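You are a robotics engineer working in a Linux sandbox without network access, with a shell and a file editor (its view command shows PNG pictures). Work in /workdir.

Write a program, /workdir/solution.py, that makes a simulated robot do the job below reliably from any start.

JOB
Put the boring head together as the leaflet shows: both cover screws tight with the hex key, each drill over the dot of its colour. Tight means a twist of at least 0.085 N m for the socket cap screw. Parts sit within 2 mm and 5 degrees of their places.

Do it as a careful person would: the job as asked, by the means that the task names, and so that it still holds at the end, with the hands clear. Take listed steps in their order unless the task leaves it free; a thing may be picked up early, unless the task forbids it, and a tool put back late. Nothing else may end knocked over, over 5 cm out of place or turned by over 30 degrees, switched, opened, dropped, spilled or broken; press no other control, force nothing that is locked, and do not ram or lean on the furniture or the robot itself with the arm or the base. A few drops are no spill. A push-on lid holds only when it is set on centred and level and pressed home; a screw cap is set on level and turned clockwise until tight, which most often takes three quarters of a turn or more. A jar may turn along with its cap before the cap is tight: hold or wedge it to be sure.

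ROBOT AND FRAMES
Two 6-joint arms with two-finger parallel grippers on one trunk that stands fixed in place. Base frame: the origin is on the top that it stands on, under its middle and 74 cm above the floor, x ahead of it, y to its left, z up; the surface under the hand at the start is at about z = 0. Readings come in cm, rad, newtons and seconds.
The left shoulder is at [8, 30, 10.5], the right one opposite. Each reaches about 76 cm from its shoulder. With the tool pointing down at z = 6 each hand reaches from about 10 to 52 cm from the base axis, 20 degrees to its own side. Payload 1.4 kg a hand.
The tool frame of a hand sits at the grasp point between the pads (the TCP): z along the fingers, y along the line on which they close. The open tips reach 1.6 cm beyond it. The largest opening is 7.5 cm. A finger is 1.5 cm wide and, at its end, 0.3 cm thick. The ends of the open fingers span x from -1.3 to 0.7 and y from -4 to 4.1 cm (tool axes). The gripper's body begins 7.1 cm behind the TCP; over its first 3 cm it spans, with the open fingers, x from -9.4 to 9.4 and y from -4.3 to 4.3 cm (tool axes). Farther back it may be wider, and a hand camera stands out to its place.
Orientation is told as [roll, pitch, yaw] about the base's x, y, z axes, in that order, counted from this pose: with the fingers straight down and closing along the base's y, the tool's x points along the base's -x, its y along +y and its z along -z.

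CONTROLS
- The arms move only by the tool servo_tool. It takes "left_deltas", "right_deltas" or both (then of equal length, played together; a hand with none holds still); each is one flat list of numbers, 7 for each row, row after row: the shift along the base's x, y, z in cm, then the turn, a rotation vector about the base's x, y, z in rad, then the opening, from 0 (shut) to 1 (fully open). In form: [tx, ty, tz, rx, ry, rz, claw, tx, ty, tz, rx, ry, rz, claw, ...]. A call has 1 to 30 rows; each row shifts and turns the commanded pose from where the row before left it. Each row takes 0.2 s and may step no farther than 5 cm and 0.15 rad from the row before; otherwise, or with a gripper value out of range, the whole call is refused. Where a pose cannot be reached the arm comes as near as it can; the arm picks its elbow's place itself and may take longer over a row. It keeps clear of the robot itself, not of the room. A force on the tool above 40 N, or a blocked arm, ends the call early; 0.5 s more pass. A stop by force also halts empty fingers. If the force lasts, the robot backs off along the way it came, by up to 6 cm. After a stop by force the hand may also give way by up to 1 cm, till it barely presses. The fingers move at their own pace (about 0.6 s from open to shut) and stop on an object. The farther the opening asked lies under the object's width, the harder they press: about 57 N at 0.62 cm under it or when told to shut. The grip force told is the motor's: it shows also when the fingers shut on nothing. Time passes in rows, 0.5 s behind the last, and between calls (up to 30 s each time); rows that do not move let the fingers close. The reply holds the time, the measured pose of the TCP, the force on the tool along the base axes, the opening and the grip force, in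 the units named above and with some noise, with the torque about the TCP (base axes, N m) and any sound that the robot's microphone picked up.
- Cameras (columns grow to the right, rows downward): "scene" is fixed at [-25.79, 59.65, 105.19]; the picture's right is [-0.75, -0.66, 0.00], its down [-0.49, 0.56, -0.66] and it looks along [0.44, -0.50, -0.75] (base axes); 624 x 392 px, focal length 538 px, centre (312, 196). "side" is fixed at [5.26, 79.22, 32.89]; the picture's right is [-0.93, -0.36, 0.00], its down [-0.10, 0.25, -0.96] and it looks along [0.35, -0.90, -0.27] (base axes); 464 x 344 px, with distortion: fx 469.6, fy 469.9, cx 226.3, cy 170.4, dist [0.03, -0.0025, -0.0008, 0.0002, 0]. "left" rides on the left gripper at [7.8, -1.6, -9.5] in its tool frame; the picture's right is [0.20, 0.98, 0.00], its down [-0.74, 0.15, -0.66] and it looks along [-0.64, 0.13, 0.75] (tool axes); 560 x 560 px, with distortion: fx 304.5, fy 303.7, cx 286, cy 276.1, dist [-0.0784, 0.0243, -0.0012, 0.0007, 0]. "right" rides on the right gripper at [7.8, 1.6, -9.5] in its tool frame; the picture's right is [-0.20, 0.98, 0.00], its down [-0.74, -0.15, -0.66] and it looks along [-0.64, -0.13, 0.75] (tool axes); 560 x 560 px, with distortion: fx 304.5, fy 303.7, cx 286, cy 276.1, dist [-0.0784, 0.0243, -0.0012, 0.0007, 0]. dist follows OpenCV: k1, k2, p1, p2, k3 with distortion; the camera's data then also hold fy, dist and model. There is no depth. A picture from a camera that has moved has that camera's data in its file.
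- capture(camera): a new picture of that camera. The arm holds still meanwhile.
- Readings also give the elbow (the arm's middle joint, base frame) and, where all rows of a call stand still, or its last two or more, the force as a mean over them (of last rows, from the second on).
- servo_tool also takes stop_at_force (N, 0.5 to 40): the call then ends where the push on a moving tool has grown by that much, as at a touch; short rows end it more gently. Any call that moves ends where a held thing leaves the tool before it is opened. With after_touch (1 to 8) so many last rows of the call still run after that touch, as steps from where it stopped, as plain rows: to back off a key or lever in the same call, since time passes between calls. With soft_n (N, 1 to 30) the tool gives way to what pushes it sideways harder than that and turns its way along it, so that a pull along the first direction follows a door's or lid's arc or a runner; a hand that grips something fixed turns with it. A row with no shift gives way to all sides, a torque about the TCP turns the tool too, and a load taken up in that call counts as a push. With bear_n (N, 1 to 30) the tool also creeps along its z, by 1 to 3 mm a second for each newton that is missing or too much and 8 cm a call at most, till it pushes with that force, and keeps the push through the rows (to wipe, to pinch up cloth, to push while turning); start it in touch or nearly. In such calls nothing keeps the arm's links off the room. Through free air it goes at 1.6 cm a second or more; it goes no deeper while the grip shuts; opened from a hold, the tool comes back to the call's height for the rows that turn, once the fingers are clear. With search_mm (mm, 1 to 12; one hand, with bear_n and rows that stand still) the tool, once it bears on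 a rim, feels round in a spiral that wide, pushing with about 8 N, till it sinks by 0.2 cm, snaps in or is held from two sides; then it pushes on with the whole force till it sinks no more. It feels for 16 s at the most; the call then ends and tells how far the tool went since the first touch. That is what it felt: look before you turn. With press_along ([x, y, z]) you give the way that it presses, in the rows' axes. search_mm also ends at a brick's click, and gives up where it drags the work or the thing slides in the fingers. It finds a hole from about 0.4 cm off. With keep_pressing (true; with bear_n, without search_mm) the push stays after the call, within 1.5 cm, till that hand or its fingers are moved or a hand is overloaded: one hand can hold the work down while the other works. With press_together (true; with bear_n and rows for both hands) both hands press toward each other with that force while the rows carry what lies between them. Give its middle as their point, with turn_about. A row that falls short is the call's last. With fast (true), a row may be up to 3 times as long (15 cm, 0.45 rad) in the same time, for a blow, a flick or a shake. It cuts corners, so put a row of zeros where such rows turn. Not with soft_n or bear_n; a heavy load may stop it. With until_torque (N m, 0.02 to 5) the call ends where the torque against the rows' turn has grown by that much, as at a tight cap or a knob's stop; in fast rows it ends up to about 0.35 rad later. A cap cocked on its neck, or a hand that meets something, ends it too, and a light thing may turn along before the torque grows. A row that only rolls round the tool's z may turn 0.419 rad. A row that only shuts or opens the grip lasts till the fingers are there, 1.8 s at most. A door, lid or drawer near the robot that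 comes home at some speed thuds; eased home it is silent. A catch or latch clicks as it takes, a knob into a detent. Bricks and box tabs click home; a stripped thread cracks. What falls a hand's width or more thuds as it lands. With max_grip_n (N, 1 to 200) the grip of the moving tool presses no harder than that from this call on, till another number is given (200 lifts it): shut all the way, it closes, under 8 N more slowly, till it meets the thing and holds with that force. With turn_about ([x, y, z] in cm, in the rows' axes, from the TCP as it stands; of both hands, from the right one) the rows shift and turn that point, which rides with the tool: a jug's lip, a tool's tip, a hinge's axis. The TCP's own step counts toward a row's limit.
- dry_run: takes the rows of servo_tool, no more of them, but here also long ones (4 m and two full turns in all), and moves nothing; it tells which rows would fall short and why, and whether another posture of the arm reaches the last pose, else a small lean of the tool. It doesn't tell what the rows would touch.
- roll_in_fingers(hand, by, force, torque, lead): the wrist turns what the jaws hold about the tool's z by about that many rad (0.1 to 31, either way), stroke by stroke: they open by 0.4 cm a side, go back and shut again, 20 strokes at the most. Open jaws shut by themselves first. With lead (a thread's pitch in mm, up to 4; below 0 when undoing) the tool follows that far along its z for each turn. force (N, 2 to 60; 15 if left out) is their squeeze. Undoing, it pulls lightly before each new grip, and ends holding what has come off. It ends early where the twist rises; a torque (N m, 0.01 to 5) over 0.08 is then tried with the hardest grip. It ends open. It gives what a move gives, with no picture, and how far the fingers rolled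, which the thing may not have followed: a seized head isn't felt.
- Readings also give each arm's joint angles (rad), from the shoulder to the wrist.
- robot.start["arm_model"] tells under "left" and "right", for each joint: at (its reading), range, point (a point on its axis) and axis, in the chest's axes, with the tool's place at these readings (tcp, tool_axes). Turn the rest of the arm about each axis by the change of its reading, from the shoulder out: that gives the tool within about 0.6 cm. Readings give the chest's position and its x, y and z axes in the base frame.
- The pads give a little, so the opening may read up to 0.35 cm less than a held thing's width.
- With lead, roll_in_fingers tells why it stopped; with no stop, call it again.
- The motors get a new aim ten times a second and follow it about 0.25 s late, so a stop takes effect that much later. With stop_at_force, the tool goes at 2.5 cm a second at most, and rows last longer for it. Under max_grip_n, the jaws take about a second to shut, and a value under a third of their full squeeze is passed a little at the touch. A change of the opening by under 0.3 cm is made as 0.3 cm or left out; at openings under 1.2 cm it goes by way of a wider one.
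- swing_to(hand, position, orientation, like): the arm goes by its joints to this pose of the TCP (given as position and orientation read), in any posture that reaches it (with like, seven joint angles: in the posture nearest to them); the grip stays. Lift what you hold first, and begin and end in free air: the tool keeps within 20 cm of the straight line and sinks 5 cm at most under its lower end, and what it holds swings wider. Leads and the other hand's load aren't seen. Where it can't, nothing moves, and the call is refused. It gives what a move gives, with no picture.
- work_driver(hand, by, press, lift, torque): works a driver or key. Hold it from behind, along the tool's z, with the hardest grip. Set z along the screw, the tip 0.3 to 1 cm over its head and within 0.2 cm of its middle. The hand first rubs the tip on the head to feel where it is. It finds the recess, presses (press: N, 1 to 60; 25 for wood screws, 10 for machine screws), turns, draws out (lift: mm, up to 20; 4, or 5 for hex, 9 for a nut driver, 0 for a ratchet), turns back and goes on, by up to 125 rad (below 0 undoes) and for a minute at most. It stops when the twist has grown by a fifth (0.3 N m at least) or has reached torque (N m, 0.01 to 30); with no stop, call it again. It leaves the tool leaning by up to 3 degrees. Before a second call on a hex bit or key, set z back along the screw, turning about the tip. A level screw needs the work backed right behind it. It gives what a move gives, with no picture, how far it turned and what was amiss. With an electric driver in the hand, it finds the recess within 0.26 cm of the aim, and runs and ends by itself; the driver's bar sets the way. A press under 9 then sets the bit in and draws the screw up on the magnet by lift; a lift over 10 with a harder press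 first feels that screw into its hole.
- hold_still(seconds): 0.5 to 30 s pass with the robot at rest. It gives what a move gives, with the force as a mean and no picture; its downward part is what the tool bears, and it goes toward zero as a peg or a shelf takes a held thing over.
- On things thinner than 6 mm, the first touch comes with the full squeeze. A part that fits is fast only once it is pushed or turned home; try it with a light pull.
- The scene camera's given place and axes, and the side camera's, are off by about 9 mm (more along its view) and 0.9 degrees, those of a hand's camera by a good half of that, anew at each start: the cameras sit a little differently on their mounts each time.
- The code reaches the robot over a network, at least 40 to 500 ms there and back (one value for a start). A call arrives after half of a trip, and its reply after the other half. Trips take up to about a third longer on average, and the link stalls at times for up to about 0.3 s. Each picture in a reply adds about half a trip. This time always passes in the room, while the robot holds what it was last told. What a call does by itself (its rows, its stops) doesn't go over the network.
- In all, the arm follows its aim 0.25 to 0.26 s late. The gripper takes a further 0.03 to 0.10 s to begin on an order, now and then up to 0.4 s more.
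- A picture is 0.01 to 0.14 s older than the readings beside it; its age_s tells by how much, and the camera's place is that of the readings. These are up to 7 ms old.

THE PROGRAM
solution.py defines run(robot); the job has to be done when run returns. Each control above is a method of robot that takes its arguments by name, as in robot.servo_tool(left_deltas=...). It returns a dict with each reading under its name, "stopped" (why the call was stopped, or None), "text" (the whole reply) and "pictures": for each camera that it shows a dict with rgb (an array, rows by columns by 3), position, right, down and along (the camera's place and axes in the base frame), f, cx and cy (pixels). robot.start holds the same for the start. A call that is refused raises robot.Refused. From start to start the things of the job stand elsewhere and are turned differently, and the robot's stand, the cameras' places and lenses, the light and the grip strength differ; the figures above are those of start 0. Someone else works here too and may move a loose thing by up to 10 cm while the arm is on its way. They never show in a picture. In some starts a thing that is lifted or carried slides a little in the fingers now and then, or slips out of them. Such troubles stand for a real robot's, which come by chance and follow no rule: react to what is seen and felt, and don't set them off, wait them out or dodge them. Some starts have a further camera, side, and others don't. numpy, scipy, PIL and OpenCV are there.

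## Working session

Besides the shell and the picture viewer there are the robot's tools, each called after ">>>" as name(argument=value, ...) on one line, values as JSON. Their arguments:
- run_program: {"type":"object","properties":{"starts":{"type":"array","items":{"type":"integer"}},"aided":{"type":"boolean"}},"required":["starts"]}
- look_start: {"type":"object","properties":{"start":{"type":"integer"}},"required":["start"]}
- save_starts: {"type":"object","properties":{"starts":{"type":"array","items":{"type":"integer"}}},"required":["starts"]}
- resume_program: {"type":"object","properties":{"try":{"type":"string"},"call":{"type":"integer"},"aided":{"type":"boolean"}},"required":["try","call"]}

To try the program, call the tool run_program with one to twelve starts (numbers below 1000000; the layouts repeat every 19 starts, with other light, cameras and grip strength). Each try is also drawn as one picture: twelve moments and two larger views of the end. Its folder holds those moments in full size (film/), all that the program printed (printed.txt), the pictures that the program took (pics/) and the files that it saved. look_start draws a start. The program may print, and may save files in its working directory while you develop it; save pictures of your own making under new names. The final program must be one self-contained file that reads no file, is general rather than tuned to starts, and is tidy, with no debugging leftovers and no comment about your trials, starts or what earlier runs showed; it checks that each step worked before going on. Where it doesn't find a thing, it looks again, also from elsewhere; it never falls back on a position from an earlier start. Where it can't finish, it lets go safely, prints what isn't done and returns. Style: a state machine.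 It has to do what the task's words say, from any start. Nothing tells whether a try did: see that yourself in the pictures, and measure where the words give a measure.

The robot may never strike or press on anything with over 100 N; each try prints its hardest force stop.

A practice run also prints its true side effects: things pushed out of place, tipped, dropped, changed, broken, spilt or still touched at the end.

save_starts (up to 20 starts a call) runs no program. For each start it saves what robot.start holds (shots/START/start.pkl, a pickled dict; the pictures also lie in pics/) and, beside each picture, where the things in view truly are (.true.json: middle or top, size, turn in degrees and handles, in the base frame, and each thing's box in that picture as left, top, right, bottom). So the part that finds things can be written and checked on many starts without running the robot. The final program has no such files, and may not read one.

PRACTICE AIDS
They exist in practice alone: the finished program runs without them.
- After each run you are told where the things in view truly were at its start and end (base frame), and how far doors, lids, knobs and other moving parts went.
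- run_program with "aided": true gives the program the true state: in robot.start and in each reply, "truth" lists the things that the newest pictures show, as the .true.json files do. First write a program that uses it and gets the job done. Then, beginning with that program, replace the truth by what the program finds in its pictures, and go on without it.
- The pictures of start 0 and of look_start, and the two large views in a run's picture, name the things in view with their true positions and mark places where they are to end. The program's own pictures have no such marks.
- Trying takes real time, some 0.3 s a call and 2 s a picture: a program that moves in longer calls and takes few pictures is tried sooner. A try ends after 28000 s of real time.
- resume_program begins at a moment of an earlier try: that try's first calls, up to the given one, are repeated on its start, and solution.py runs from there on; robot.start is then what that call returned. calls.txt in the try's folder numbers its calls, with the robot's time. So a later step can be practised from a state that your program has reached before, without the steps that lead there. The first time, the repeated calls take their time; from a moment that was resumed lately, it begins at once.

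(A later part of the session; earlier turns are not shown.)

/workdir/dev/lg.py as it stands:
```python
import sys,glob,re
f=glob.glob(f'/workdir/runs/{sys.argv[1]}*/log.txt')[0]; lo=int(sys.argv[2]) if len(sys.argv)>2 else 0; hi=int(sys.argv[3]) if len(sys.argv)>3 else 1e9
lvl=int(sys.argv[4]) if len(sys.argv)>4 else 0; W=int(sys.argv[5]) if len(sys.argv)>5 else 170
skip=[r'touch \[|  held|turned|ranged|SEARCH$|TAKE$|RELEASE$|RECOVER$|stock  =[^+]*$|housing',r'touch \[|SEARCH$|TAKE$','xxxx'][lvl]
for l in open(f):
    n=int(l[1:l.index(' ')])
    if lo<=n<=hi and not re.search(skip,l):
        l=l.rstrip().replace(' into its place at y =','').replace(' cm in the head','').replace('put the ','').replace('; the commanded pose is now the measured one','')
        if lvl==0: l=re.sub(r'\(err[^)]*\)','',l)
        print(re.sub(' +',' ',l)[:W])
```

```bash
cd /workdir/dev && python lg.py 041_start98 380 640 0 170 2>&1 | grep -v "^ *touch" | cut -c1-200 | head -90
```

```text
#454 p116 695s stock +screw[ -3.2 -13.5 1.8]t40
#454 p116 695s PLAN screw -11.2 | screw[ -3.2 -13.5 1.8]t40 r g1.7 lean-82 c2.8 @[-12.97 -21.37 1.16] t80.2 h90 > r g1.7 lean-60 c3.6 @[0.00 -11.20 4.00] t0.0 h0
#459 p117 713s stock -screw[ -3.2 -13.5 1.8]t40
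#459 p117 713s TROUBLE take the screw is not as it was
#609 p163 1002s GIVE_UP
#611 p164 1004s INSPECT
#615 p165 1011s INSPECT
#618 p166 1014s INSPECT
#621 p167 1018s FINISH
```

```bash
cd /workdir && cp solution.py old/solution_041.py && rm -rf old/src_041 && cp -r src old/src_041 && grep -n -i -E "truth|debug|dbg|start [0-9]|trial|earlier run|open\(|pickle|import " solution.py; cat src/h_carrying.py src/i_key.py
```

```text
8:import math
9:from dataclasses import dataclass, replace
10:from enum import Enum, auto
11:from functools import cache, cached_property
12:from typing import Callable
14:import cv2
15:import numpy as np
16:from scipy.sparse.csgraph import dijkstra
17:from scipy.spatial import ConvexHull
18:from scipy.spatial.transform import Rotation
624:        trials = random.multivariate_normal(mean, spread, 400)
625:        pixels = picture.project(apply(twisted(np.eye(4), trials @ freedom.T, pivot), points))
626:        scores = rating[(materials,) + picture.index(pixels)].sum(1) - 1.5 * (trials ** 2).sum(1)
627:        best = trials[np.argsort(scores)[-50:]]
1863:TRIALS = [(0.0, 0.0)] * 3 + [(1.3 * r * math.cos(2.4 * k), 0.9 * r * math.sin(2.4 * k)) for k, r in enumerate(np.linspace(0.06, 0.2, 12))]
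1869:def trial_offset(hand, number):
1871:    return apply(rz(math.atan2(view[1], view[0])), (*TRIALS[number % len(TRIALS)], 0))[:2]
2009:        for number in range(len(TRIALS)):
2013:            self.spot = trial_offset(hand, number)
2192:        place, first = self.centre + 0.6 * trial_offset(self.hand, self.misses), self.start - self.misses % 3 * SEEK_TURN
# ---------------------------------------------------------------------------
# Taking a part up and setting it down
# ---------------------------------------------------------------------------

# Where a part is tried around a hole, one after another: along and across the camera's view, which shows the latter better
TRIALS = [(0.0, 0.0)] * 3 + [(1.3 * r * math.cos(2.4 * k), 0.9 * r * math.sin(2.4 * k)) for k, r in enumerate(np.linspace(0.06, 0.2, 12))]
STRETCH = 0.8       # how far a part is sent below where it is: that makes the push when it is stopped
ARM_GIVE = 0.15     # how much too low it then reads
KEY_HOVER = 2.2     # over the mouth of a hole, which clears the head of a screw in it


def trial_offset(hand, number):
    view = (hand.pose @ hand.calibration.mount)[:3, 2]
    return apply(rz(math.atan2(view[1], view[0])), (*TRIALS[number % len(TRIALS)], 0))[:2]


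def find_held(bench, hand, picture):
    """Refits the held part to a picture. Tells whether it is still between the fingers."""
    kind, tool = hand.held.kind, picture.pose @ inv(hand.calibration.mount)
    guess, others = tool @ hand.held.pose, bench.fixtures + bench.solids()
    pivot, downward = apply(guess, UP * hand.grip.height), np.r_[UP - tool[:3, 1] * tool[2, 1], 0, 0, 0]
    firm = fit_edges(kind.shape, guess, spreads(0.025, 0.008, tool), pivot, picture, others, (2, 1))
    slid = fit_edges(kind.shape, guess, np.c_[spreads((0.07, 0.04, 0.07), (0.012, 0.15, 0.012), tool), 0.4 * downward], pivot,
                     picture, others, (12, 6, 3, 1.5, 1))
    fit = firm if firm.support > slid.support - max(0.12, 5 / (slid.count + 10)) and firm.strain < 5 else slid
    if fit.support > 0.45:
        hand.held.pose = inv(tool) @ fit.pose
    return fit.support > 0.45


def look_at_held(bench, hand):
    picture = bench.look(hand)
    if not find_held(bench, hand, picture):
        raise Trouble(f"the {hand.held.kind.name} is not as it should be in the {hand.name} hand")
    return picture


def sink(hand, goal, deepest):
    """Lowers the held part stretch by stretch, to some depth under a pose at most. Tells how far over that pose it was stopped."""
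    def height():
        return (hand.pose @ hand.held.pose)[2, 3] - goal[2, 3]

    while True:
        before = height()
        hand.move_to(shift(z=max(before - STRETCH, -deepest)) @ goal @ inv(hand.held.pose), step=0.4, touching=True)
        if height() > before - 0.35:
            return height() + ARM_GIVE


def range_by_touch(bench, hand, height, most):
    """A picture shows the ray on which the held part's foot is; that it bears on a top of known height tells where on that ray."""
    picture = bench.look(hand, is_touching=True)
    if picture.trusted and find_held(bench, hand, picture):
        tool = picture.pose @ inv(hand.calibration.mount)
        pose = tool @ hand.held.pose
        error = (pose[:3, 3] - picture.eye) * (height - pose[2, 3]) / (pose[2, 3] - picture.eye[2])
        if norm(error) < most:
            fit = fit_edges(hand.held.kind.shape, shift_by(error) @ pose, spreads(0.002, 0.06 * norm(error) + 0.001, tool),
                            pose[:3, 3] + error, picture, bench.fixtures + bench.solids(), (6, 3, 1.5, 1))
            hand.held.pose = inv(tool) @ fit.pose


def range_key(bench, hand, mouth, aside):
    """The key is long, and may be far from where it seems: it is set down on the top beside a hole, and left hovering there."""
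    across = unit(np.cross(UP, (hand.pose @ hand.calibration.mount)[:3, 2]))
    beside = shift_by(math.copysign(aside, -across @ mouth[:3, 3]) * across) @ mouth
    hand.settle(shift(z=KEY_HOVER) @ beside @ inv(hand.held.pose), 0.15, tries=2)
    height = sink(hand, beside, 2.4)
    hand.move_to(shift(z=height - ARM_GIVE - 0.2) @ beside @ inv(hand.held.pose), touching=True)
    range_by_touch(bench, hand, mouth[2, 3], 2.0)
    hand.move_to(shift(z=KEY_HOVER) @ beside @ inv(hand.held.pose))


def take_up(bench, part, carry):
    """Grips a part and lifts it. It is looked at on the way down, the opening is checked, and it has to show in the fingers."""
    hand, grip, kind = carry.hand, carry.grip, part.kind

    def tool(height):
        return shift(z=height) @ kind.aligned(part.pose, carry.take) @ inv(carry.hold)

    def check():
        before = part.middle
        bench.take_stock(bench.look(hand))
        if part not in bench.parts or part.seat or norm(part.middle - before) > 1.0:
            raise Trouble(f"the {kind.name} is not as it was")
        if np.isinf(Grasp(hand, grip, carry.hold[None]).costs(bench.room([part]), kind, kind.aligned(part.pose, carry.take)[None], -0.12)):
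            raise Trouble(f"there is no room for the fingers at the {kind.name}")

    hand.open_to(grip.opening)
    bench.travel(hand, hand.joints_for(tool(kind.lift)))
    check()
    hand.settle(tool(kind.lift), 0.25, tries=2)
    hand.move_to(tool(0.3))
    check()
    hand.settle(tool(0), 0.1, tries=3)
    if norm(difference(hand.pose, tool(0))[:3]) > 0.35:
        raise Trouble(f"the fingers don't get down to the {kind.name}")
    hold = inv(hand.pose) @ kind.aligned(part.pose, carry.take)
    hand.open_to(0)
    bench.parts.remove(part)
    if not -0.4 < hand.width - grip.width < 0.25:
        trouble = Trouble(f"the fingers closed to {hand.width:.2f} cm on the {kind.name}")
        if hand.width < 0.15:
            bench.empty_grasps.append(part.middle)
        hand.open_to(grip.opening)
        bench.suspect(part.middle)
        raise trouble
    pinched = apply(hold, UP * grip.height)     # the fingers centre the part and turn it square to their faces
    hold = twisted(hold, np.r_[0, -pinched[1], 0, rotvec(turn_onto(hold[:3, :3] @ carry.hold[1, :3], np.eye(3)[1]))], pinched)
    hand.held, hand.grip = Part(kind, hold), grip
    bench.handled.add(kind)
    hand.rise(kind.lift)
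    look_at_held(bench, hand)


def bring_over(bench, hand, place):
    """Brings the held part to just over a place, or over the mouth of its hole."""
    def tool(height):
        return shift(z=height) @ place.pose @ inv(hand.held.pose)

    kind = hand.held.kind
    bench.travel(hand, hand.joints_for(tool(max(kind.lift, place.depth + 0.8))))
    look_at_held(bench, hand)
    if np.isinf(Grasp(hand, hand.grip, hand.held.pose[None], is_made=True).costs(bench.room(), kind, place.pose[None], -0.12)):
        raise Trouble(f"the {kind.name} has slid in the fingers")
    hand.settle(tool(max(kind.lift, place.depth + 0.8)), 0.25, tries=2)
    hand.move_to(tool(place.depth + (KEY_HOVER if kind is KEY else 0.4)))
    look_at_held(bench, hand)


class Insertion:
    """Puts the held part into a hole by touch. Positions count from the part's place."""

    def __init__(self, bench, hand, place):
        self.bench, self.hand, self.place = bench, hand, place
        self.spot = np.zeros(2)
        self.home = max(place.depth / 4, 0.45)      # a part that is stopped below this height is home

    def tool(self, height):
        return shift(*self.spot, height) @ self.place.pose @ inv(self.hand.held.pose)

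    @property
    def position(self):
        return (self.hand.pose @ self.hand.held.pose)[:3, 3] - self.place.pose[:3, 3]

    def dip(self):
        return sink(self.hand, shift(*self.spot) @ self.place.pose, STRETCH)

    def run(self):
        """Dips the part at the hole's mouth, here and there, till it sinks in and goes home."""
        hand, depth, mouth = self.hand, self.place.depth, shift(z=self.place.depth) @ self.place.pose
        for number in range(len(TRIALS)):
            if hand.held.kind is KEY and number % 5 == 0:
                hand.move_to(self.tool(depth + KEY_HOVER))
                range_key(self.bench, hand, mouth, 0.9)
            self.spot = trial_offset(hand, number)
            hand.move_to(self.tool(depth + 0.3))
            if number % 4 == 2:
                look_at_held(self.bench, hand)
            hand.settle(self.tool(depth + 0.3), 0.1, tries=1)
            height = self.dip()
            for wiggle in range(5):
                if self.home <= height < depth - 0.5:
                    hand.move_to(self.tool(height), touching=True)
                    self.spot = self.position[:2] + 0.1 * np.array([math.cos(2.5 * wiggle), math.sin(2.5 * wiggle)])
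                    height = self.dip()
            hand.move_to(self.tool(self.position[2] - 0.2), touching=True)
            if height < self.home:
                return
            if number % 4 == 0 and height >= depth - 0.5:
                range_by_touch(self.bench, hand, mouth[2, 3], 0.45)
        hand.move_to(self.tool(depth + 0.5))
        raise Trouble(f"the {hand.held.kind.name} does not go in")


def set_down(hand, place):
    hand.move_to(shift(z=-0.2) @ place.pose @ inv(hand.held.pose), step=0.3, touching=True)


def let_go(bench, hand):
    """Opens the fingers, withdraws and looks at the part that was left."""
    part = Part(hand.held.kind, hand.pose @ hand.held.pose)
    hand.held = None
    hand.open_to(hand.grip.opening)
    bench.parts.append(part)
    hand.rise(part.kind.lift)
    bench.take_stock(bench.look(hand))


def nudge(bench, part, push):
    """Pushes a part along stretch by stretch, and no farther than it goes easily."""
    hand, over = push.hand, shift(z=3.2) @ push.start
    hand.open_to(0)
    bench.travel(hand, hand.joints_for(over))
    bench.look(hand)
    hand.settle(over, 0.25, tries=2)
    hand.move_to(shift(z=0.3) @ push.start)
    hand.settle(push.start, 0.1, tries=2)
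    along, gone = unit(push.way), 0.0
    while gone < norm(push.way) - 0.3:
        hand.move_to(shift_by((gone + STRETCH) * along) @ push.start, step=0.4, touching=True)
        before, gone = gone, (hand.pose - push.start)[:3, 3] @ along
        if gone < before + 0.15:
            break
    hand.move_to(shift_by((gone - 0.4) * along) @ push.start)
    hand.rise(5)
    hand.open_to(FULL_OPENING)
    bench.parts.remove(part)
    bench.suspect(part.middle + push.way)
    bench.take_stock(bench.look(hand))


def lay_down(bench, hand):
    """Lowers a part, however it sits in the fingers, till it meets a free spot of the mat, and lets go of it there."""
    kind = hand.held.kind
    spot, _ = next(bench.free_spots(hand.held, [bench.midway + (14 if hand.name == "left" else -14)]))
    over = shift(*spot[:2], MAT_TOP + kind.length + 4) @ rz(math.pi / 2 * (kind is COVER)) @ DOWN
    options = hand.calibration.joints(over @ rz(np.array([0, math.pi])))
    bench.travel(hand, options[joint_margin(options).argmax()])
    over = hand.pose
    for depth in np.arange(0.5, over[2, 3] - MAT_TOP - 1.8, 0.5):
        if hand.slide(shift(z=-depth) @ over, touching=True) or hand.pose[2, 3] > over[2, 3] - depth + 0.3:
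            break
    hand.held = None
    hand.open_to(FULL_OPENING if kind is COVER else hand.grip.opening + 1.5)
    hand.rise(kind.lift)
    bench.suspect(over[:3, 3])
    bench.take_stock(bench.look(hand))


# ---------------------------------------------------------------------------
# Driving a screw with the key
# ---------------------------------------------------------------------------

SIXTH_TURN = math.pi / 3
SEEK_TURN = SIXTH_TURN / 3      # made on the head to find the socket; in a longer one the tip would walk off
THREAD_PITCH = 0.15
KEY_PRESS = 0.8         # how far below the head's top the key's tip is sent
STIFF_TWIST = 0.12      # N m: a stroke stops when the twist has grown by this much
FINAL_TWIST = 0.32      # N m as read, of which the wrist's friction makes up to 0.1


def longest_stroke(hand, hold, centre):
    """The key's spin at the start of the longest stroke that an arm can make over a screw, and that stroke."""
    spins = np.arange(48) * SIXTH_TURN / 8
    poses = shift(*centre, np.array([4.8, 6.4]))[:, None] @ rz(spins) @ inv(hold)
    margins = joint_margin(hand.calibration.joints(poses)).min(0)
    for sixths in (3, 2):
        worst = np.min([np.roll(margins, k) for k in range(8 * sixths + 1)], 0)
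        if worst.max() > 0.04:
            return spins[worst.argmax()], sixths * SIXTH_TURN
    return 0.0, 0.0


def driving_station(place):
    """The station of the key over a screw: it needs a grip on the handle and an arm that can make a good stroke."""
    def costs(grasp):
        strokes = [longest_stroke(grasp.hand, hold, place.pose[:2, 3])[1] * (grasp.grip is HANDLE_GRIP) for hold in grasp.holds]
        return np.array([[4 * (math.pi / stroke - 1) if stroke else np.inf] * 2 for stroke in strokes])

    return Station(place, KEY.spins(place.pose), cache(costs))


class Driver:
    """Turns a screw home stroke by stroke, drawing the key out of the socket for each way back."""

    def __init__(self, bench, hand, screw):
        self.bench, self.hand, self.screw = bench, hand, screw
        self.offset = np.zeros(2)       # of the screw from its seat, as the key's tip reads in it
        self.start = self.stroke = self.spin = 0.0
        self.misses = self.strokes = 0

    def tool(self, place, height, spin):
        return shift(*place, height) @ rz(spin) @ inv(self.hand.held.pose)

    @property
    def centre(self):
        return self.screw.seat.pose[:2, 3] + self.offset

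    @property
    def top(self):
        """The height that the key's tip reads when it bears on the head."""
        return self.screw.pose[2, 3] + SCREW.length - ARM_GIVE

    @property
    def tip(self):
        return (self.hand.pose @ self.hand.held.pose)[:3, 3]

    @property
    def engaged(self):
        return -0.6 < self.tip[2] - self.top < -0.19 and norm(self.tip[:2] - self.centre) < 0.55

    def turn(self, place, height, spin, **options):
        path = [self.hand.joints_for(T) for T in self.tool(place, height, np.linspace(self.spin, spin, 20)[1:])]
        stopped, self.spin = self.hand.drive(path, turn=0.14, touching=True, **options), spin
        if stopped:
            self.spin += math.remainder(yaw_of(self.hand.pose @ self.hand.held.pose) - spin, 2 * math.pi)
        return stopped

    def draw_out(self):
        """Straight up, as the tip may be beside the head."""
        self.hand.move_to(self.tool(self.tip[:2], self.top + 0.7, self.spin))

    def set_screw_foot(self, height):
        seat = self.screw.seat.pose
        self.screw.pose = shift(z=np.clip(height, TIGHT_SCREW_FOOT, seat[2, 3]) - seat[2, 3]) @ seat

    def measure(self):
        """Refits the key, and the screw's height, as its axis is known. Tells whether the screw showed well enough."""
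        bench, hand, screw = self.bench, self.hand, self.screw
        picture = look_at_held(bench, hand)
        others = bench.fixtures + bench.solids([screw]) + KEY.shape.placed(hand.pose @ hand.held.pose)
        guess = shift(z=(TIGHT_SCREW_FOOT - screw.seat.pose[2, 3]) / 2) @ screw.seat.pose
        fit = fit_edges(SCREW.shape, guess, spreads((0.03, 0.03, 0.3), 0.005), guess[:3, 3], picture, others, (4, 2, 1))
        if picture.trusted and fit.is_good:
            self.set_screw_foot(fit.pose[2, 3])
        return picture.trusted and fit.is_good

    def approach(self):
        """Brings the key over the screw, and learns by a touch on the cover where its tip truly is."""
        self.start, self.stroke = longest_stroke(self.hand, self.hand.held.pose, self.centre)
        if not self.stroke:
            raise Trouble("the arm can't turn the key as it sits in the fingers")
        self.spin = self.start
        self.bench.travel(self.hand, self.hand.joints_for(self.tool(self.centre, self.top + 2.0, self.spin)))
        self.measure()
        range_key(self.bench, self.hand, shift(*self.centre, BODY_TOP + COVER_THICKNESS) @ rz(self.spin), 1.2)

    def make_stroke(self):
        """Tells whether the stroke ended on a rise of the twist."""
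        before = self.hand.held.pose
        self.measure()
        if norm((self.hand.held.pose - before)[:3, 3]) > 0.2 or self.misses % 6 == 5:
            self.approach()
        place, first = self.centre + 0.6 * trial_offset(self.hand, self.misses), self.start - self.misses % 3 * SEEK_TURN
        if first != self.spin:
            self.turn(place, self.top + 0.7, first)
        self.hand.settle(self.tool(place, self.top + 0.45, first), 0.06, tries=3)
        self.hand.move_to(self.tool(place, self.top - KEY_PRESS, first), step=0.4, touching=True)
        landed = self.tip[:2]
        stiff = self.turn(place, self.top - KEY_PRESS, first - SEEK_TURN, until_torque=STIFF_TWIST)
        if not self.engaged:
            self.misses += 1
            return False
        self.offset += (landed - self.centre) / (self.strokes + 2)
        self.misses, self.strokes = 0, self.strokes + 1
        stiff = stiff or self.turn(self.centre, self.top - KEY_PRESS, self.start - self.stroke, until_torque=STIFF_TWIST)
        self.set_screw_foot(self.screw.pose[2, 3] - THREAD_PITCH * (first - self.spin) / (2 * math.pi))
        return bool(stiff)

    def pull_tight(self):
        """Turns on in small steps. Tells whether the twist got as high as it should within the stroke."""
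        self.hand.move_to(self.tool(self.centre, self.top - KEY_PRESS, self.spin), touching=True)
        twists = [0.0]
        while min(twists[-2:]) < FINAL_TWIST:
            if self.spin - 0.08 < self.start - self.stroke or self.turn(self.centre, self.top - KEY_PRESS, self.spin - 0.08):
                return False
            twists.append(self.hand.reply[self.hand.name + "_torque"][2])
        return self.engaged

    def ease_off(self):
        """Lets the arm's twist go, so that the key comes out of the socket freely."""
        self.turn(self.centre, self.tip[2], self.spin + 0.1)

    def go_back(self):
        self.draw_out()
        self.turn(self.centre, self.top + 0.7, self.start)

    def check_seated(self):
        """Lifts the key off and makes sure that the screw's head does not stand proud of the cover."""
        self.draw_out()
        self.hand.rise(1.5)
        if self.measure() and self.screw.pose[2, 3] > TIGHT_SCREW_FOOT + 0.2:
            raise Trouble("the screw is stiff before it is home")
        self.screw.tight = True
```

>>> run_program(starts=[118,119,120,121,122,123,124,125,126])

```text
start 118: the program ran to its end; ended at 1076 s after 790 calls; force stops 0; side effects: none; picture: runs/042_start118/film.png
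truly, at the start (base frame, cm): geared spindle middle [46.0, 6.4, 3.5], turned 138.0 degrees; red dowel drill middle [34.5, -33.0, 4.1], turned -90.0 degrees; geared spindle middle [38.8, 6.1, 3.5], turned -88.0 degrees; black dowel drill middle [34.5, -37.4, 4.1], turned -90.0 degrees; geared spindle middle [44.8, 20.7, 3.5], turned -167.0 degrees; red dowel drill middle [29.5, -41.8, 4.1], turned -90.0 degrees; geared spindle middle [17.5, 3.9, 3.5], turned -92.0 degrees; black dowel drill middle [29.5, -33.0, 4.1], turned -90.0 degrees; geared spindle middle [17.5, -8.0, 3.5], turned -64.0 degrees; red dowel drill middle [34.5, -41.8, 4.1], turned -90.0 degrees; geared spindle middle [26.2, 24.8, 3.5], turned -92.0 degrees; black dowel drill middle [29.5, -37.4, 4.1], turned -90.0 degrees; gear cover plate middle [43.3, -10.0, 2.2], turned -89.0 degrees; brass index pin middle [30.5, -29.2, 3.4], turned -68.0 degrees; socket cap screw middle [23.9, 13.5, 1.3], turned 133.0 degrees; socket cap screw middle [25.7, -4.0, 1.3], turned -70.0 degrees
truly, at the end (base frame, cm): geared spindle middle [32.7, -8.5, 4.7], turned 82.0 degrees; red dowel drill middle [32.7, -2.0, 8.2], turned -35.0 degrees; geared spindle middle [32.7, -14.8, 4.7], turned -74.0 degrees; black dowel drill middle [32.7, -11.7, 8.2], turned -43.0 degrees; geared spindle middle [32.7, -5.2, 4.7], turned 138.0 degrees; red dowel drill middle [32.7, -14.8, 8.2], turned -32.0 degrees; geared spindle middle [32.7, -11.7, 4.7], turned -122.0 degrees; black dowel drill middle [32.7, -5.3, 8.2], turned -32.0 degrees; geared spindle middle [32.7, -18.0, 4.7], turned -92.0 degrees; red dowel drill middle [32.7, -8.5, 8.2], turned -47.0 degrees; geared spindle middle [32.7, -2.0, 4.7], turned -112.0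 degrees; black dowel drill middle [32.7, -18.0, 8.2], turned -51.0 degrees; gear cover plate middle [32.8, -10.1, 4.5], turned -90.0 degrees; brass index pin middle [32.7, -24.4, 4.8], turned -151.0 degrees; socket cap screw middle [32.7, 1.1, 4.5], turned -97.0 degrees; socket cap screw middle [32.7, -21.3, 4.5], turned -87.0 degrees
The boring head is put together.

start 119: the program ran to its end; ended at 1501 s after 945 calls; force stops 0; side effects: none; picture: runs/042_start119/film.png
truly, at the start (base frame, cm): geared spindle middle [44.1, 31.1, 3.5], turned -156.0 degrees; red dowel drill middle [39.5, -23.0, 4.1], turned -90.0 degrees; geared spindle middle [51.6, 27.8, 3.5], turned -2.0 degrees; black dowel drill middle [39.5, -27.4, 4.1], turned -90.0 degrees; geared spindle middle [51.7, 19.6, 3.5], turned 179.0 degrees; red dowel drill middle [34.5, -31.8, 4.1], turned -90.0 degrees; geared spindle middle [23.7, 18.2, 3.5], turned 54.0 degrees; black dowel drill middle [34.5, -23.0, 4.1], turned -90.0 degrees; geared spindle middle [27.4, 26.3, 3.5], turned -143.0 degrees; red dowel drill middle [39.5, -31.8, 4.1], turned -90.0 degrees; geared spindle middle [30.3, -12.0, 3.5], turned 171.0 degrees; black dowel drill middle [34.5, -27.4, 4.1], turned -90.0 degrees; gear cover plate middle [48.3, 0.0, 2.2], turned -89.0 degrees; brass index pin middle [31.4, -17.6, 3.4], turned -171.0 degrees; socket cap screw middle [27.4, -1.7, 1.3], turned -145.0 degrees; socket cap screw middle [34.8, -19.0, 1.3], turned -131.0 degrees
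truly, at the end (base frame, cm): geared spindle middle [38.0, 8.0, 4.7], turned 108.0 degrees; red dowel drill middle [38.0, 8.0, 8.2], turned -64.0 degrees; geared spindle middle [38.0, 4.8, 4.7], turned -96.0 degrees; black dowel drill middle [37.9, -1.6, 8.2], turned -48.0 degrees; geared spindle middle [38.0, -1.6, 4.7], turned 104.0 degrees; red dowel drill middle [37.9, -4.8, 8.2], turned -54.0 degrees; geared spindle middle [38.0, -4.8, 4.7], turned -15.0 degrees; black dowel drill middle [38.0, 4.8, 8.2], turned -61.0 degrees; geared spindle middle [38.0, 1.6, 4.7], turned 166.0 degrees; red dowel drill middle [38.0, 1.6, 8.2], turned -59.0 degrees; geared spindle middle [37.9, -8.0, 4.7], turned 158.0 degrees; black dowel drill middle [37.9, -8.0, 8.2], turned -69.0 degrees; gear cover plate middle [38.0, 0.1, 4.5], turned -90.0 degrees; brass index pin middle [37.9, -14.4, 4.8], turned 121.0 degrees; socket cap screw middle [38.0, -11.2, 4.5], turned 19.0 degrees; socket cap screw middle [38.0, 11.2, 4.5], turned -79.0 degrees
The boring head is put together.

start 120: the program ran to its end; ended at 1285 s after 1003 calls; force stops 0; side effects: none; picture: runs/042_start120/film.png
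truly, at the start (base frame, cm): geared spindle middle [49.0, 24.7, 3.5], turned -5.0 degrees; red dowel drill middle [39.5, -18.0, 4.1], turned -90.0 degrees; geared spindle middle [46.0, 36.0, 3.5], turned -159.0 degrees; black dowel drill middle [39.5, -22.4, 4.1], turned -90.0 degrees; geared spindle middle [49.1, 30.7, 3.5], turned 161.0 degrees; red dowel drill middle [34.5, -26.8, 4.1], turned -90.0 degrees; geared spindle middle [43.0, 43.4, 3.5], turned 9.0 degrees; black dowel drill middle [34.5, -18.0, 4.1], turned -90.0 degrees; geared spindle middle [31.9, 42.7, 3.5], turned -39.0 degrees; red dowel drill middle [39.5, -26.8, 4.1], turned -90.0 degrees; geared spindle middle [24.3, 18.8, 3.5], turned -117.0 degrees; black dowel drill middle [34.5, -22.4, 4.1], turned -90.0 degrees; gear cover plate middle [48.3, 5.0, 2.2], turned -89.0 degrees; brass index pin middle [29.3, -25.4, 3.4], turned 166.0 degrees; socket cap screw middle [36.3, -15.1, 1.3], turned -163.0 degrees; socket cap screw middle [30.2, -6.6, 1.3], turned -178.0 degrees
truly, at the end (base frame, cm): geared spindle middle [38.0, 0.3, 4.7], turned -72.0 degrees; red dowel drill middle [38.0, 13.1, 8.2], turned -50.0 degrees; geared spindle middle [38.0, 6.7, 4.7], turned 116.0 degrees; black dowel drill middle [38.0, 3.4, 8.2], turned -52.0 degrees; geared spindle middle [38.0, 3.5, 4.7], turned 79.0 degrees; red dowel drill middle [38.0, 0.3, 8.2], turned -73.0 degrees; geared spindle middle [38.0, 13.1, 4.7], turned -101.0 degrees; black dowel drill middle [37.9, 9.9, 8.2], turned -60.0 degrees; geared spindle middle [37.9, 9.9, 4.7], turned -151.0 degrees; red dowel drill middle [37.9, 6.7, 8.2], turned -56.0 degrees; geared spindle middle [38.0, -2.9, 4.7], turned -167.0 degrees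; black dowel drill middle [38.0, -2.9, 8.2], turned -61.0 degrees; gear cover plate middle [38.0, 5.1, 4.5], turned -90.0 degrees; brass index pin middle [38.0, -9.3, 4.8], turned 99.0 degrees; socket cap screw middle [38.0, -6.1, 4.5], turned -18.0 degrees
Setback: the screw is not as it was.
The boring head is put together.

start 121: the program ran to its end; ended at 1410 s after 928 calls; force stops 0; side effects: none; picture: runs/042_start121/film.png
truly, at the start (base frame, cm): geared spindle middle [45.0, 14.3, 3.5], turned 54.0 degrees; red dowel drill middle [34.5, -28.0, 4.1], turned -90.0 degrees; geared spindle middle [46.0, 23.8, 3.5], turned -110.0 degrees; black dowel drill middle [34.5, -32.4, 4.1], turned -90.0 degrees; geared spindle middle [40.1, 23.1, 3.5], turned 15.0 degrees; red dowel drill middle [29.5, -36.8, 4.1], turned -90.0 degrees; geared spindle middle [17.6, 5.9, 3.5], turned 55.0 degrees; black dowel drill middle [29.5, -28.0, 4.1], turned -90.0 degrees; geared spindle middle [40.6, 32.5, 3.5], turned -174.0 degrees; red dowel drill middle [34.5, -36.8, 4.1], turned -90.0 degrees; geared spindle middle [17.7, -3.4, 3.5], turned -88.0 degrees; black dowel drill middle [29.5, -32.4, 4.1], turned -90.0 degrees; gear cover plate middle [43.3, -5.0, 2.2], turned -89.0 degrees; brass index pin middle [37.8, -34.7, 3.4], turned 130.0 degrees; socket cap screw middle [23.8, -31.9, 1.3], turned -127.0 degrees; socket cap screw middle [42.5, -26.4, 1.3], turned -51.0 degrees
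truly, at the end (base frame, cm): geared spindle middle [32.7, -6.5, 4.7], turned -5.0 degrees; red dowel drill middle [32.7, 3.1, 8.2], turned -55.0 degrees; geared spindle middle [32.7, -0.1, 4.7], turned 176.0 degrees; black dowel drill middle [32.7, -6.5, 8.2], turned -49.0 degrees; geared spindle middle [32.7, -3.3, 4.7], turned -45.0 degrees; red dowel drill middle [32.7, -9.8, 8.2], turned -44.0 degrees; geared spindle middle [32.8, -9.8, 4.7], turned 31.0 degrees; black dowel drill middle [32.7, -0.1, 8.2], turned -35.0 degrees; geared spindle middle [32.7, 3.1, 4.7], turned 97.0 degrees; red dowel drill middle [32.7, -3.3, 8.2], turned -30.0 degrees; geared spindle middle [32.7, -12.9, 4.7], turned -133.0 degrees; black dowel drill middle [32.7, -12.9, 8.2], turned -51.0 degrees; gear cover plate middle [32.8, -4.9, 4.5], turned -90.0 degrees; brass index pin middle [32.8, -19.3, 4.8], turned 172.0 degrees; socket cap screw middle [32.7, 6.3, 4.5], turned -60.0 degrees; yellow t-handle hex key middle [43.0, -31.9, 5.6], turned 90.0 degrees
Setback: the screw is not as it was.
The boring head is put together.

start 122: the program ran to its end; ended at 1384 s after 985 calls; force stops 0; side effects: none; picture: runs/042_start122/film.png
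truly, at the start (base frame, cm): geared spindle middle [39.5, 36.0, 3.7], turned -90.0 degrees; red dowel drill middle [39.5, -18.0, 4.1], turned -90.0 degrees; geared spindle middle [45.2, 31.2, 3.5], turned -63.0 degrees; black dowel drill middle [39.5, -22.4, 4.1], turned -90.0 degrees; geared spindle middle [46.4, 36.9, 3.5], turned 20.0 degrees; red dowel drill middle [34.5, -26.8, 4.1], turned -90.0 degrees; geared spindle middle [28.0, 29.5, 3.5], turned -150.0 degrees; black dowel drill middle [34.5, -18.0, 4.1], turned -90.0 degrees; geared spindle middle [29.1, 20.4, 3.5], turned -54.0 degrees; red dowel drill middle [39.5, -26.8, 4.1], turned -90.0 degrees; geared spindle middle [40.2, 42.6, 3.5], turned 171.0 degrees; black dowel drill middle [34.5, -22.4, 4.1], turned -90.0 degrees; gear cover plate middle [48.3, 5.0, 2.2], turned -89.0 degrees; brass index pin middle [29.4, 15.1, 3.4], turned -174.0 degrees; socket cap screw middle [23.5, 23.5, 1.3], turned -171.0 degrees; socket cap screw middle [30.0, 8.8, 1.3], turned -148.0 degrees
truly, at the end (base frame, cm): geared spindle middle [37.8, 6.6, 4.7], turned 161.0 degrees; red dowel drill middle [37.9, 13.0, 8.2], turned -45.0 degrees; geared spindle middle [37.7, 3.4, 4.7], turned -135.0 degrees; black dowel drill middle [37.7, 3.4, 8.2], turned -53.0 degrees; geared spindle middle [37.8, 9.8, 4.7], turned -86.0 degrees; red dowel drill middle [37.7, 0.2, 8.2], turned -56.0 degrees; geared spindle middle [37.7, 0.2, 4.7], turned 164.0 degrees; black dowel drill middle [37.8, 9.8, 8.2], turned -65.0 degrees; geared spindle middle [37.7, -3.0, 4.7], turned -76.0 degrees; red dowel drill middle [37.8, 6.6, 8.2], turned -46.0 degrees; geared spindle middle [37.9, 13.0, 4.7], turned 54.0 degrees;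 black dowel drill middle [37.6, -3.0, 8.2], turned -56.0 degrees; gear cover plate middle [37.8, 5.0, 4.5], turned -91.0 degrees; brass index pin middle [37.6, -9.4, 4.8], turned 165.0 degrees; socket cap screw middle [37.6, -6.2, 4.5], turned -64.0 degrees; socket cap screw middle [37.9, 16.2, 4.5], turned -87.0 degrees
The boring head is put together.

start 123: the program ran to its end; ended at 1582 s after 989 calls; force stops 0; side effects: none; picture: runs/042_start123/film.png
truly, at the start (base frame, cm): geared spindle middle [44.8, 42.7, 3.5], turned -25.0 degrees; red dowel drill middle [39.5, -13.0, 4.1], turned -90.0 degrees; geared spindle middle [46.9, 34.4, 3.5], turned 137.0 degrees; black dowel drill middle [39.5, -17.4, 4.1], turned -90.0 degrees; geared spindle middle [49.7, 26.7, 3.5], turned 127.0 degrees; red dowel drill middle [34.5, -21.8, 4.1], turned -90.0 degrees; geared spindle middle [32.9, 41.0, 3.7], turned -90.0 degrees; black dowel drill middle [34.5, -13.0, 4.1], turned -90.0 degrees; geared spindle middle [23.8, 34.9, 3.5], turned 134.0 degrees; red dowel drill middle [39.5, -21.8, 4.1], turned -90.0 degrees; geared spindle middle [23.8, 17.8, 3.5], turned 103.0 degrees; black dowel drill middle [34.5, -17.4, 4.1], turned -90.0 degrees; gear cover plate middle [48.3, 10.0, 2.2], turned -89.0 degrees; brass index pin middle [23.9, -20.4, 3.4], turned -129.0 degrees; socket cap screw middle [28.0, 24.4, 1.3], turned -74.0 degrees; socket cap screw middle [30.5, 8.4, 1.3], turned 32.0 degrees
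truly, at the end (base frame, cm): geared spindle middle [38.0, 18.0, 4.7], turned 5.0 degrees; red dowel drill middle [38.0, 18.0, 8.2], turned -44.0 degrees; geared spindle middle [37.8, 8.4, 4.7], turned 37.0 degrees; black dowel drill middle [37.8, 8.4, 8.2], turned -64.0 degrees; geared spindle middle [37.8, 5.2, 4.7], turned 65.0 degrees; red dowel drill middle [37.8, 5.2, 8.2], turned -64.0 degrees; geared spindle middle [37.9, 14.8, 4.7], turned 164.0 degrees; black dowel drill middle [37.9, 14.8, 8.2], turned -58.0 degrees; geared spindle middle [37.8, 11.6, 4.7], turned 71.0 degrees; red dowel drill middle [37.8, 11.6, 8.2], turned -58.0 degrees; geared spindle middle [37.7, 2.0, 4.7], turned 126.0 degrees; black dowel drill middle [37.7, 2.0, 8.2], turned -65.0 degrees; gear cover plate middle [37.8, 10.0, 4.5], turned -91.0 degrees; brass index pin middle [37.6, -4.4, 4.8], turned 172.0 degrees; socket cap screw middle [38.0, 21.2, 4.5], turned -63.0 degrees; socket cap screw middle [37.7, -1.2, 4.5], turned 8.0 degrees
The boring head is put together.

start 124: the program ran to its end; ended at 1401 s after 1040 calls; force stops 0; side effects: none; picture: runs/042_start124/film.png
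truly, at the start (base frame, cm): geared spindle middle [40.2, 32.4, 3.5], turned -174.0 degrees; red dowel drill middle [34.5, -13.0, 4.1], turned -90.0 degrees; geared spindle middle [46.7, 36.3, 3.5], turned -34.0 degrees; black dowel drill middle [34.5, -17.4, 4.1], turned -90.0 degrees; geared spindle middle [39.9, 41.2, 3.5], turned 179.0 degrees; red dowel drill middle [29.5, -21.8, 4.1], turned -90.0 degrees; geared spindle middle [21.3, 19.5, 3.5], turned 72.0 degrees; black dowel drill middle [29.5, -13.0, 4.1], turned -90.0 degrees; geared spindle middle [18.2, 5.0, 3.5], turned 99.0 degrees; red dowel drill middle [34.5, -21.8, 4.1], turned -90.0 degrees; geared spindle middle [34.9, 47.2, 3.5], turned -117.0 degrees; black dowel drill middle [29.5, -17.4, 4.1], turned -90.0 degrees; gear cover plate middle [43.3, 10.0, 2.2], turned -89.0 degrees; brass index pin middle [19.1, 30.4, 3.4], turned -75.0 degrees; socket cap screw middle [25.8, 43.8, 1.3], turned 114.0 degrees; socket cap screw middle [25.9, -2.7, 1.3], turned -131.0 degrees
truly, at the end (base frame, cm): geared spindle middle [32.6, 8.5, 4.7], turned 93.0 degrees; red dowel drill middle [32.7, 18.1, 8.2], turned -59.0 degrees; geared spindle middle [32.7, 11.6, 4.7], turned -144.0 degrees; black dowel drill middle [32.6, 8.5, 8.2], turned -47.0 degrees; geared spindle middle [32.7, 14.9, 4.7], turned 66.0 degrees; red dowel drill middle [32.6, 5.3, 8.2], turned -43.0 degrees; geared spindle middle [32.6, 5.3, 4.7], turned 56.0 degrees; black dowel drill middle [32.6, 14.9, 8.2], turned -68.0 degrees; geared spindle middle [32.7, 2.1, 4.7], turned 121.0 degrees; red dowel drill middle [32.6, 11.6, 8.2], turned -44.0 degrees; geared spindle middle [32.7, 18.1, 4.7], turned 116.0 degrees;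 black dowel drill middle [32.6, 2.1, 8.2], turned -75.0 degrees; gear cover plate middle [32.7, 10.1, 4.5], turned -90.0 degrees; brass index pin middle [32.6, -4.3, 4.8], turned -179.0 degrees; socket cap screw middle [32.7, 21.3, 4.5], turned -128.0 degrees; socket cap screw middle [32.6, -1.1, 4.5], turned 26.0 degrees
The boring head is put together.

start 125: the program ran to its end; ended at 1282 s after 1002 calls; force stops 0; side effects: none; picture: runs/042_start125/film.png
truly, at the start (base frame, cm): geared spindle middle [39.5, 36.0, 3.7], turned -90.0 degrees; red dowel drill middle [39.5, -18.0, 4.1], turned -90.0 degrees; geared spindle middle [48.4, 27.1, 3.5], turned -85.0 degrees; black dowel drill middle [39.5, -22.4, 4.1], turned -90.0 degrees; geared spindle middle [46.7, 32.5, 3.5], turned -165.0 degrees; red dowel drill middle [34.5, -26.8, 4.1], turned -90.0 degrees; geared spindle middle [23.9, 15.1, 3.5], turned 118.0 degrees; black dowel drill middle [34.5, -18.0, 4.1], turned -90.0 degrees; geared spindle middle [22.1, 22.0, 3.5], turned -178.0 degrees; red dowel drill middle [39.5, -26.8, 4.1], turned -90.0 degrees; geared spindle middle [30.1, 13.9, 3.5], turned 97.0 degrees; black dowel drill middle [34.5, -22.4, 4.1], turned -90.0 degrees; gear cover plate middle [48.3, 5.0, 2.2], turned -89.0 degrees; brass index pin middle [26.1, 24.2, 3.4], turned 95.0 degrees; socket cap screw middle [23.2, 31.3, 1.3], turned 155.0 degrees; socket cap screw middle [31.0, -6.0, 1.3], turned -141.0 degrees
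truly, at the end (base frame, cm): geared spindle middle [37.6, 13.0, 4.7], turned 171.0 degrees; red dowel drill middle [37.6, 13.0, 8.2], turned -53.0 degrees; geared spindle middle [37.6, 6.6, 4.7], turned -153.0 degrees; black dowel drill middle [37.6, 3.4, 8.2], turned -57.0 degrees; geared spindle middle [37.6, 9.8, 4.7], turned 119.0 degrees; red dowel drill middle [37.6, 0.2, 8.2], turned -59.0 degrees; geared spindle middle [37.6, 0.2, 4.7], turned 101.0 degrees; black dowel drill middle [37.6, 9.8, 8.2], turned -62.0 degrees; geared spindle middle [37.6, 3.4, 4.7], turned 81.0 degrees; red dowel drill middle [37.6, 6.6, 8.2], turned -55.0 degrees; geared spindle middle [37.5, -3.0, 4.7], turned 87.0 degrees; black dowel drill middle [37.5, -3.0, 8.2], turned -65.0 degrees; gear cover plate middle [37.6, 5.0, 4.5], turned -90.0 degrees; brass index pin middle [37.5, -9.4, 4.8], turned 96.0 degrees; socket cap screw middle [37.6, -6.2, 4.5], turned -69.0 degrees; socket cap screw middle [37.6, 16.2, 4.5], turned -141.0 degrees
The boring head is put together.

start 126: the program ran to its end; ended at 1185 s after 910 calls; force stops 0; side effects: none; picture: runs/042_start126/film.png
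truly, at the start (base frame, cm): geared spindle middle [49.2, 34.7, 3.5], turned 76.0 degrees; red dowel drill middle [39.5, -18.0, 4.1], turned -90.0 degrees; geared spindle middle [49.3, 23.9, 3.5], turned 173.0 degrees; black dowel drill middle [39.5, -22.4, 4.1], turned -90.0 degrees; geared spindle middle [39.5, 23.6, 3.7], turned -90.0 degrees; red dowel drill middle [34.5, -26.8, 4.1], turned -90.0 degrees; geared spindle middle [25.8, 31.3, 3.5], turned 40.0 degrees; black dowel drill middle [34.5, -18.0, 4.1], turned -90.0 degrees; geared spindle middle [23.8, 19.7, 3.5], turned -98.0 degrees; red dowel drill middle [39.5, -26.8, 4.1], turned -90.0 degrees; geared spindle middle [22.5, 7.4, 3.5], turned -11.0 degrees; black dowel drill middle [34.5, -22.4, 4.1], turned -90.0 degrees; gear cover plate middle [48.3, 5.0, 2.2], turned -89.0 degrees; brass index pin middle [44.2, -19.2, 3.4], turned -141.0 degrees; socket cap screw middle [31.2, 16.6, 1.3], turned 160.0 degrees; socket cap screw middle [28.2, 16.1, 1.3], turned -107.0 degrees
truly, at the end (base frame, cm): geared spindle middle [37.8, 13.0, 4.7], turned -5.0 degrees; red dowel drill middle [37.8, 13.0, 8.2], turned -70.0 degrees; geared spindle middle [37.7, 6.6, 4.7], turned 102.0 degrees; black dowel drill middle [37.7, 3.4, 8.2], turned -55.0 degrees; geared spindle middle [37.7, 0.2, 4.7], turned -152.0 degrees; red dowel drill middle [37.7, 0.2, 8.2], turned -56.0 degrees; geared spindle middle [37.8, 9.8, 4.7], turned -102.0 degrees; black dowel drill middle [37.8, 9.8, 8.2], turned -66.0 degrees; geared spindle middle [37.7, 3.4, 4.7], turned -111.0 degrees; red dowel drill middle [37.7, 6.6, 8.2], turned -46.0 degrees; geared spindle middle [37.6, -3.0, 4.7], turned -7.0 degrees; black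 dowel drill middle [37.6, -3.0, 8.2], turned -61.0 degrees; gear cover plate middle [37.7, 5.0, 4.5], turned -90.0 degrees; brass index pin middle [37.5, -9.4, 4.8], turned -132.0 degrees; socket cap screw middle [37.8, 16.2, 4.5], turned -50.0 degrees; socket cap screw middle [37.6, -6.2, 4.5], turned -38.0 degrees
Setback: the key is not as it was.
The boring head is put together.
```

```bash
cd /workdir && cat /tmp/ends.py; python /tmp/ends.py 042; ls runs/042_start118; grep -c . runs/042_start118/calls.txt; grep -m3 until_torque runs/042_start118/calls.txt | cut -c1-300
```

```text
import sys,glob,os,cv2,numpy as np,re
run=sys.argv[1]
ds=sorted(glob.glob(f'/workdir/runs/{run}_start*'))
ims=[]
for d in ds:
    f=sorted(glob.glob(d+'/film/*.png'))[-1]; im=cv2.imread(f); h,w=im.shape[:2]
    im=im[int(h*.3):int(h*.9),int(w*.17):int(w*.83)]; im=cv2.resize(im,(600,340),interpolation=cv2.INTER_CUBIC)
    cv2.putText(im,d.split('_')[-1],(5,20),0,0.7,(0,0,255),2); ims.append(im)
while len(ims)%3: ims.append(ims[0]*0)
cv2.imwrite('/workdir/v/ends.png',np.vstack([np.hstack(ims[i:i+3]) for i in range(0,len(ims),3)]))
ims=[]
for d in ds:
    fs=sorted(glob.glob(d+'/pics/*.png'),key=lambda f:int(os.path.basename(f).split('_')[0]))
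    row=[cv2.resize(cv2.imread(f),(400,400)) for f in fs[-3:]]
    im=row[-1]; cv2.putText(im,d.split('_')[-1],(5,20),0,0.7,(0,0,255),2); ims.append(np.hstack(row[-3:]))
    print(d,len(fs),os.path.basename(fs[-1]))
for k in range(0,len(ims),3): cv2.imwrite(f'/workdir/v/last{k//3}.png',np.vstack(ims[k:k+3]))
/workdir/runs/042_start118 162 846_right.png
/workdir/runs/042_start119 189 1009_right.png
/workdir/runs/042_start120 197 1063_right.png
/workdir/runs/042_start121 186 989_right.png
/workdir/runs/042_start122 192 1048_right.png
/workdir/runs/042_start123 194 1052_left.png
/workdir/runs/042_start124 202 1102_right.png
/workdir/runs/042_start125 190 1062_right.png
/workdir/runs/042_start126 181 969_right.png
calls.txt
film
film.png
pics
printed.txt
solution.py
790
```

View /workdir/v/ends.png

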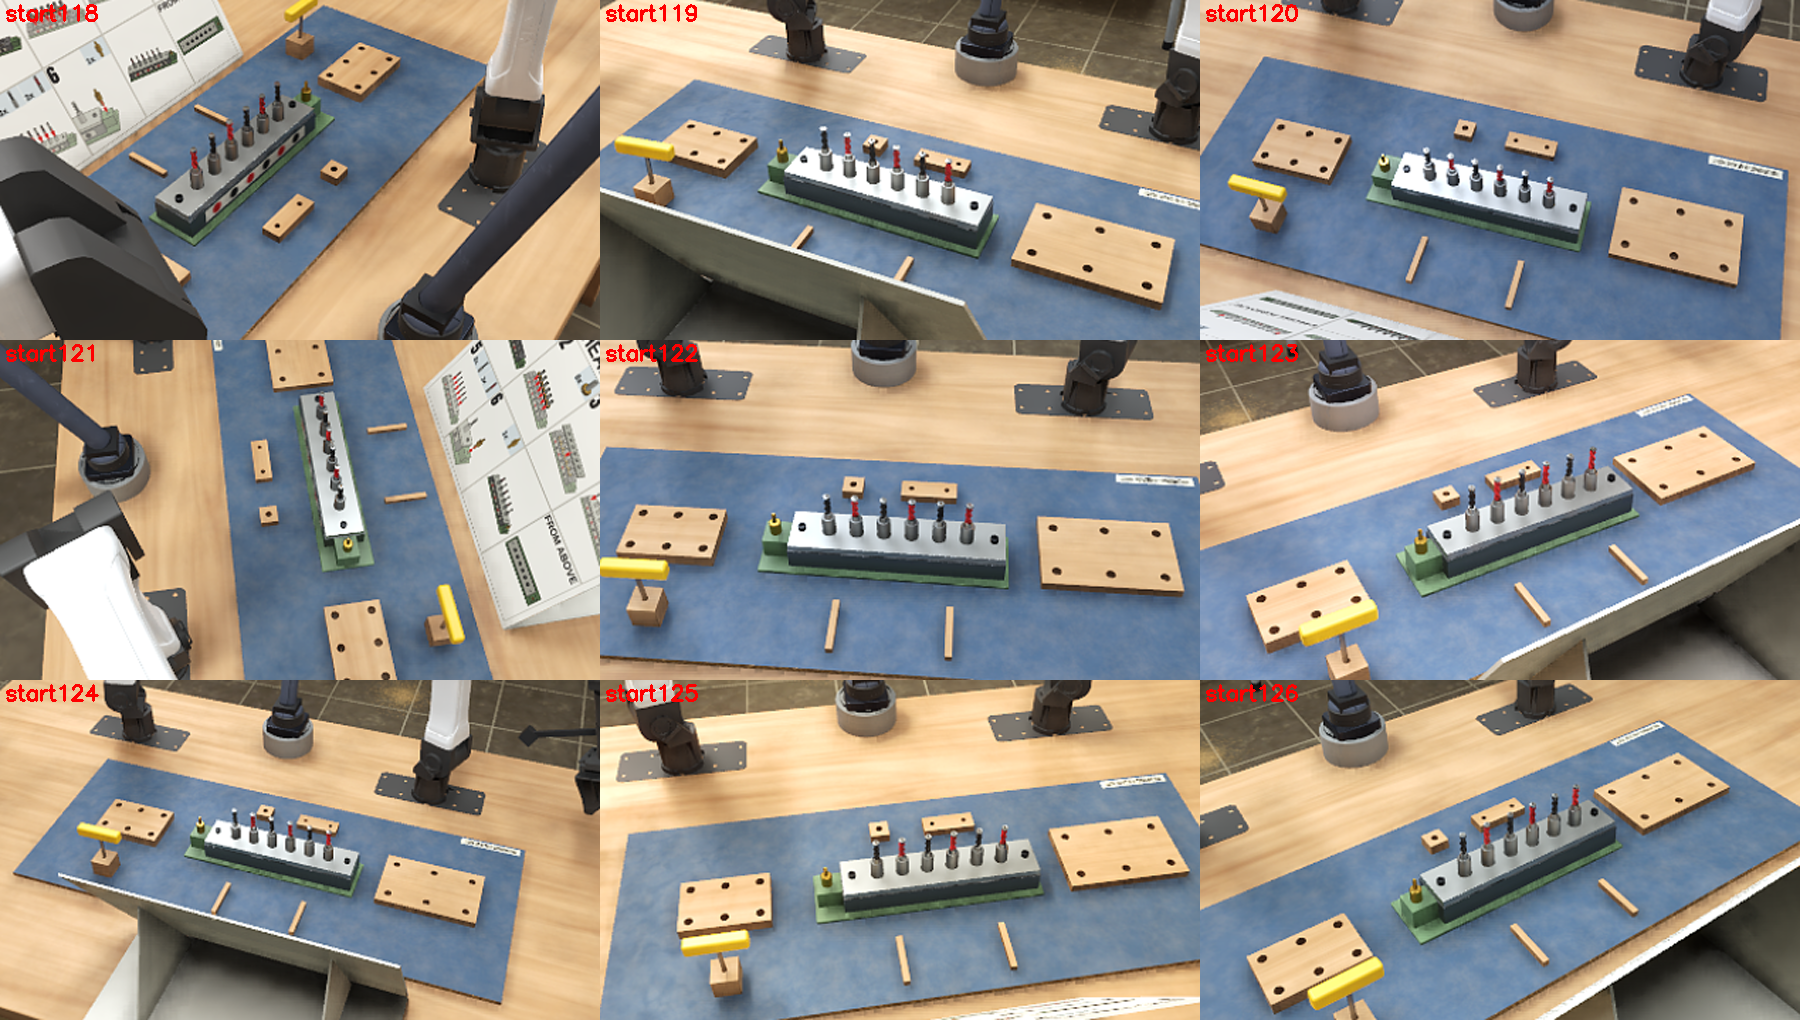

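```bash
cd /workdir && python - <<'E'
import glob,os,cv2,numpy as np
rows=[]
for s in (120,121):
    fs=sorted(glob.glob(f'runs/042_start{s}/pics/*.png'),key=lambda f:int(os.path.basename(f).split('_')[0]))
    rows.append(np.hstack([cv2.imread(f) for f in fs[-3:]]))
cv2.imwrite('v/m.png',np.vstack(rows))
E
sed -n 400,410p runs/042_start120/calls.txt | cut -c1-250
```

```text
400 481.2 s servo_tool
401 486.4 s servo_tool
402 486.5 s capture
403 488.1 s servo_tool
404 488.9 s servo_tool
405 489.8 s servo_tool
406 491.2 s servo_tool
407 492.8 s servo_tool
408 497.4 s servo_tool
409 498.2 s servo_tool
410 503.4 s servo_tool
```

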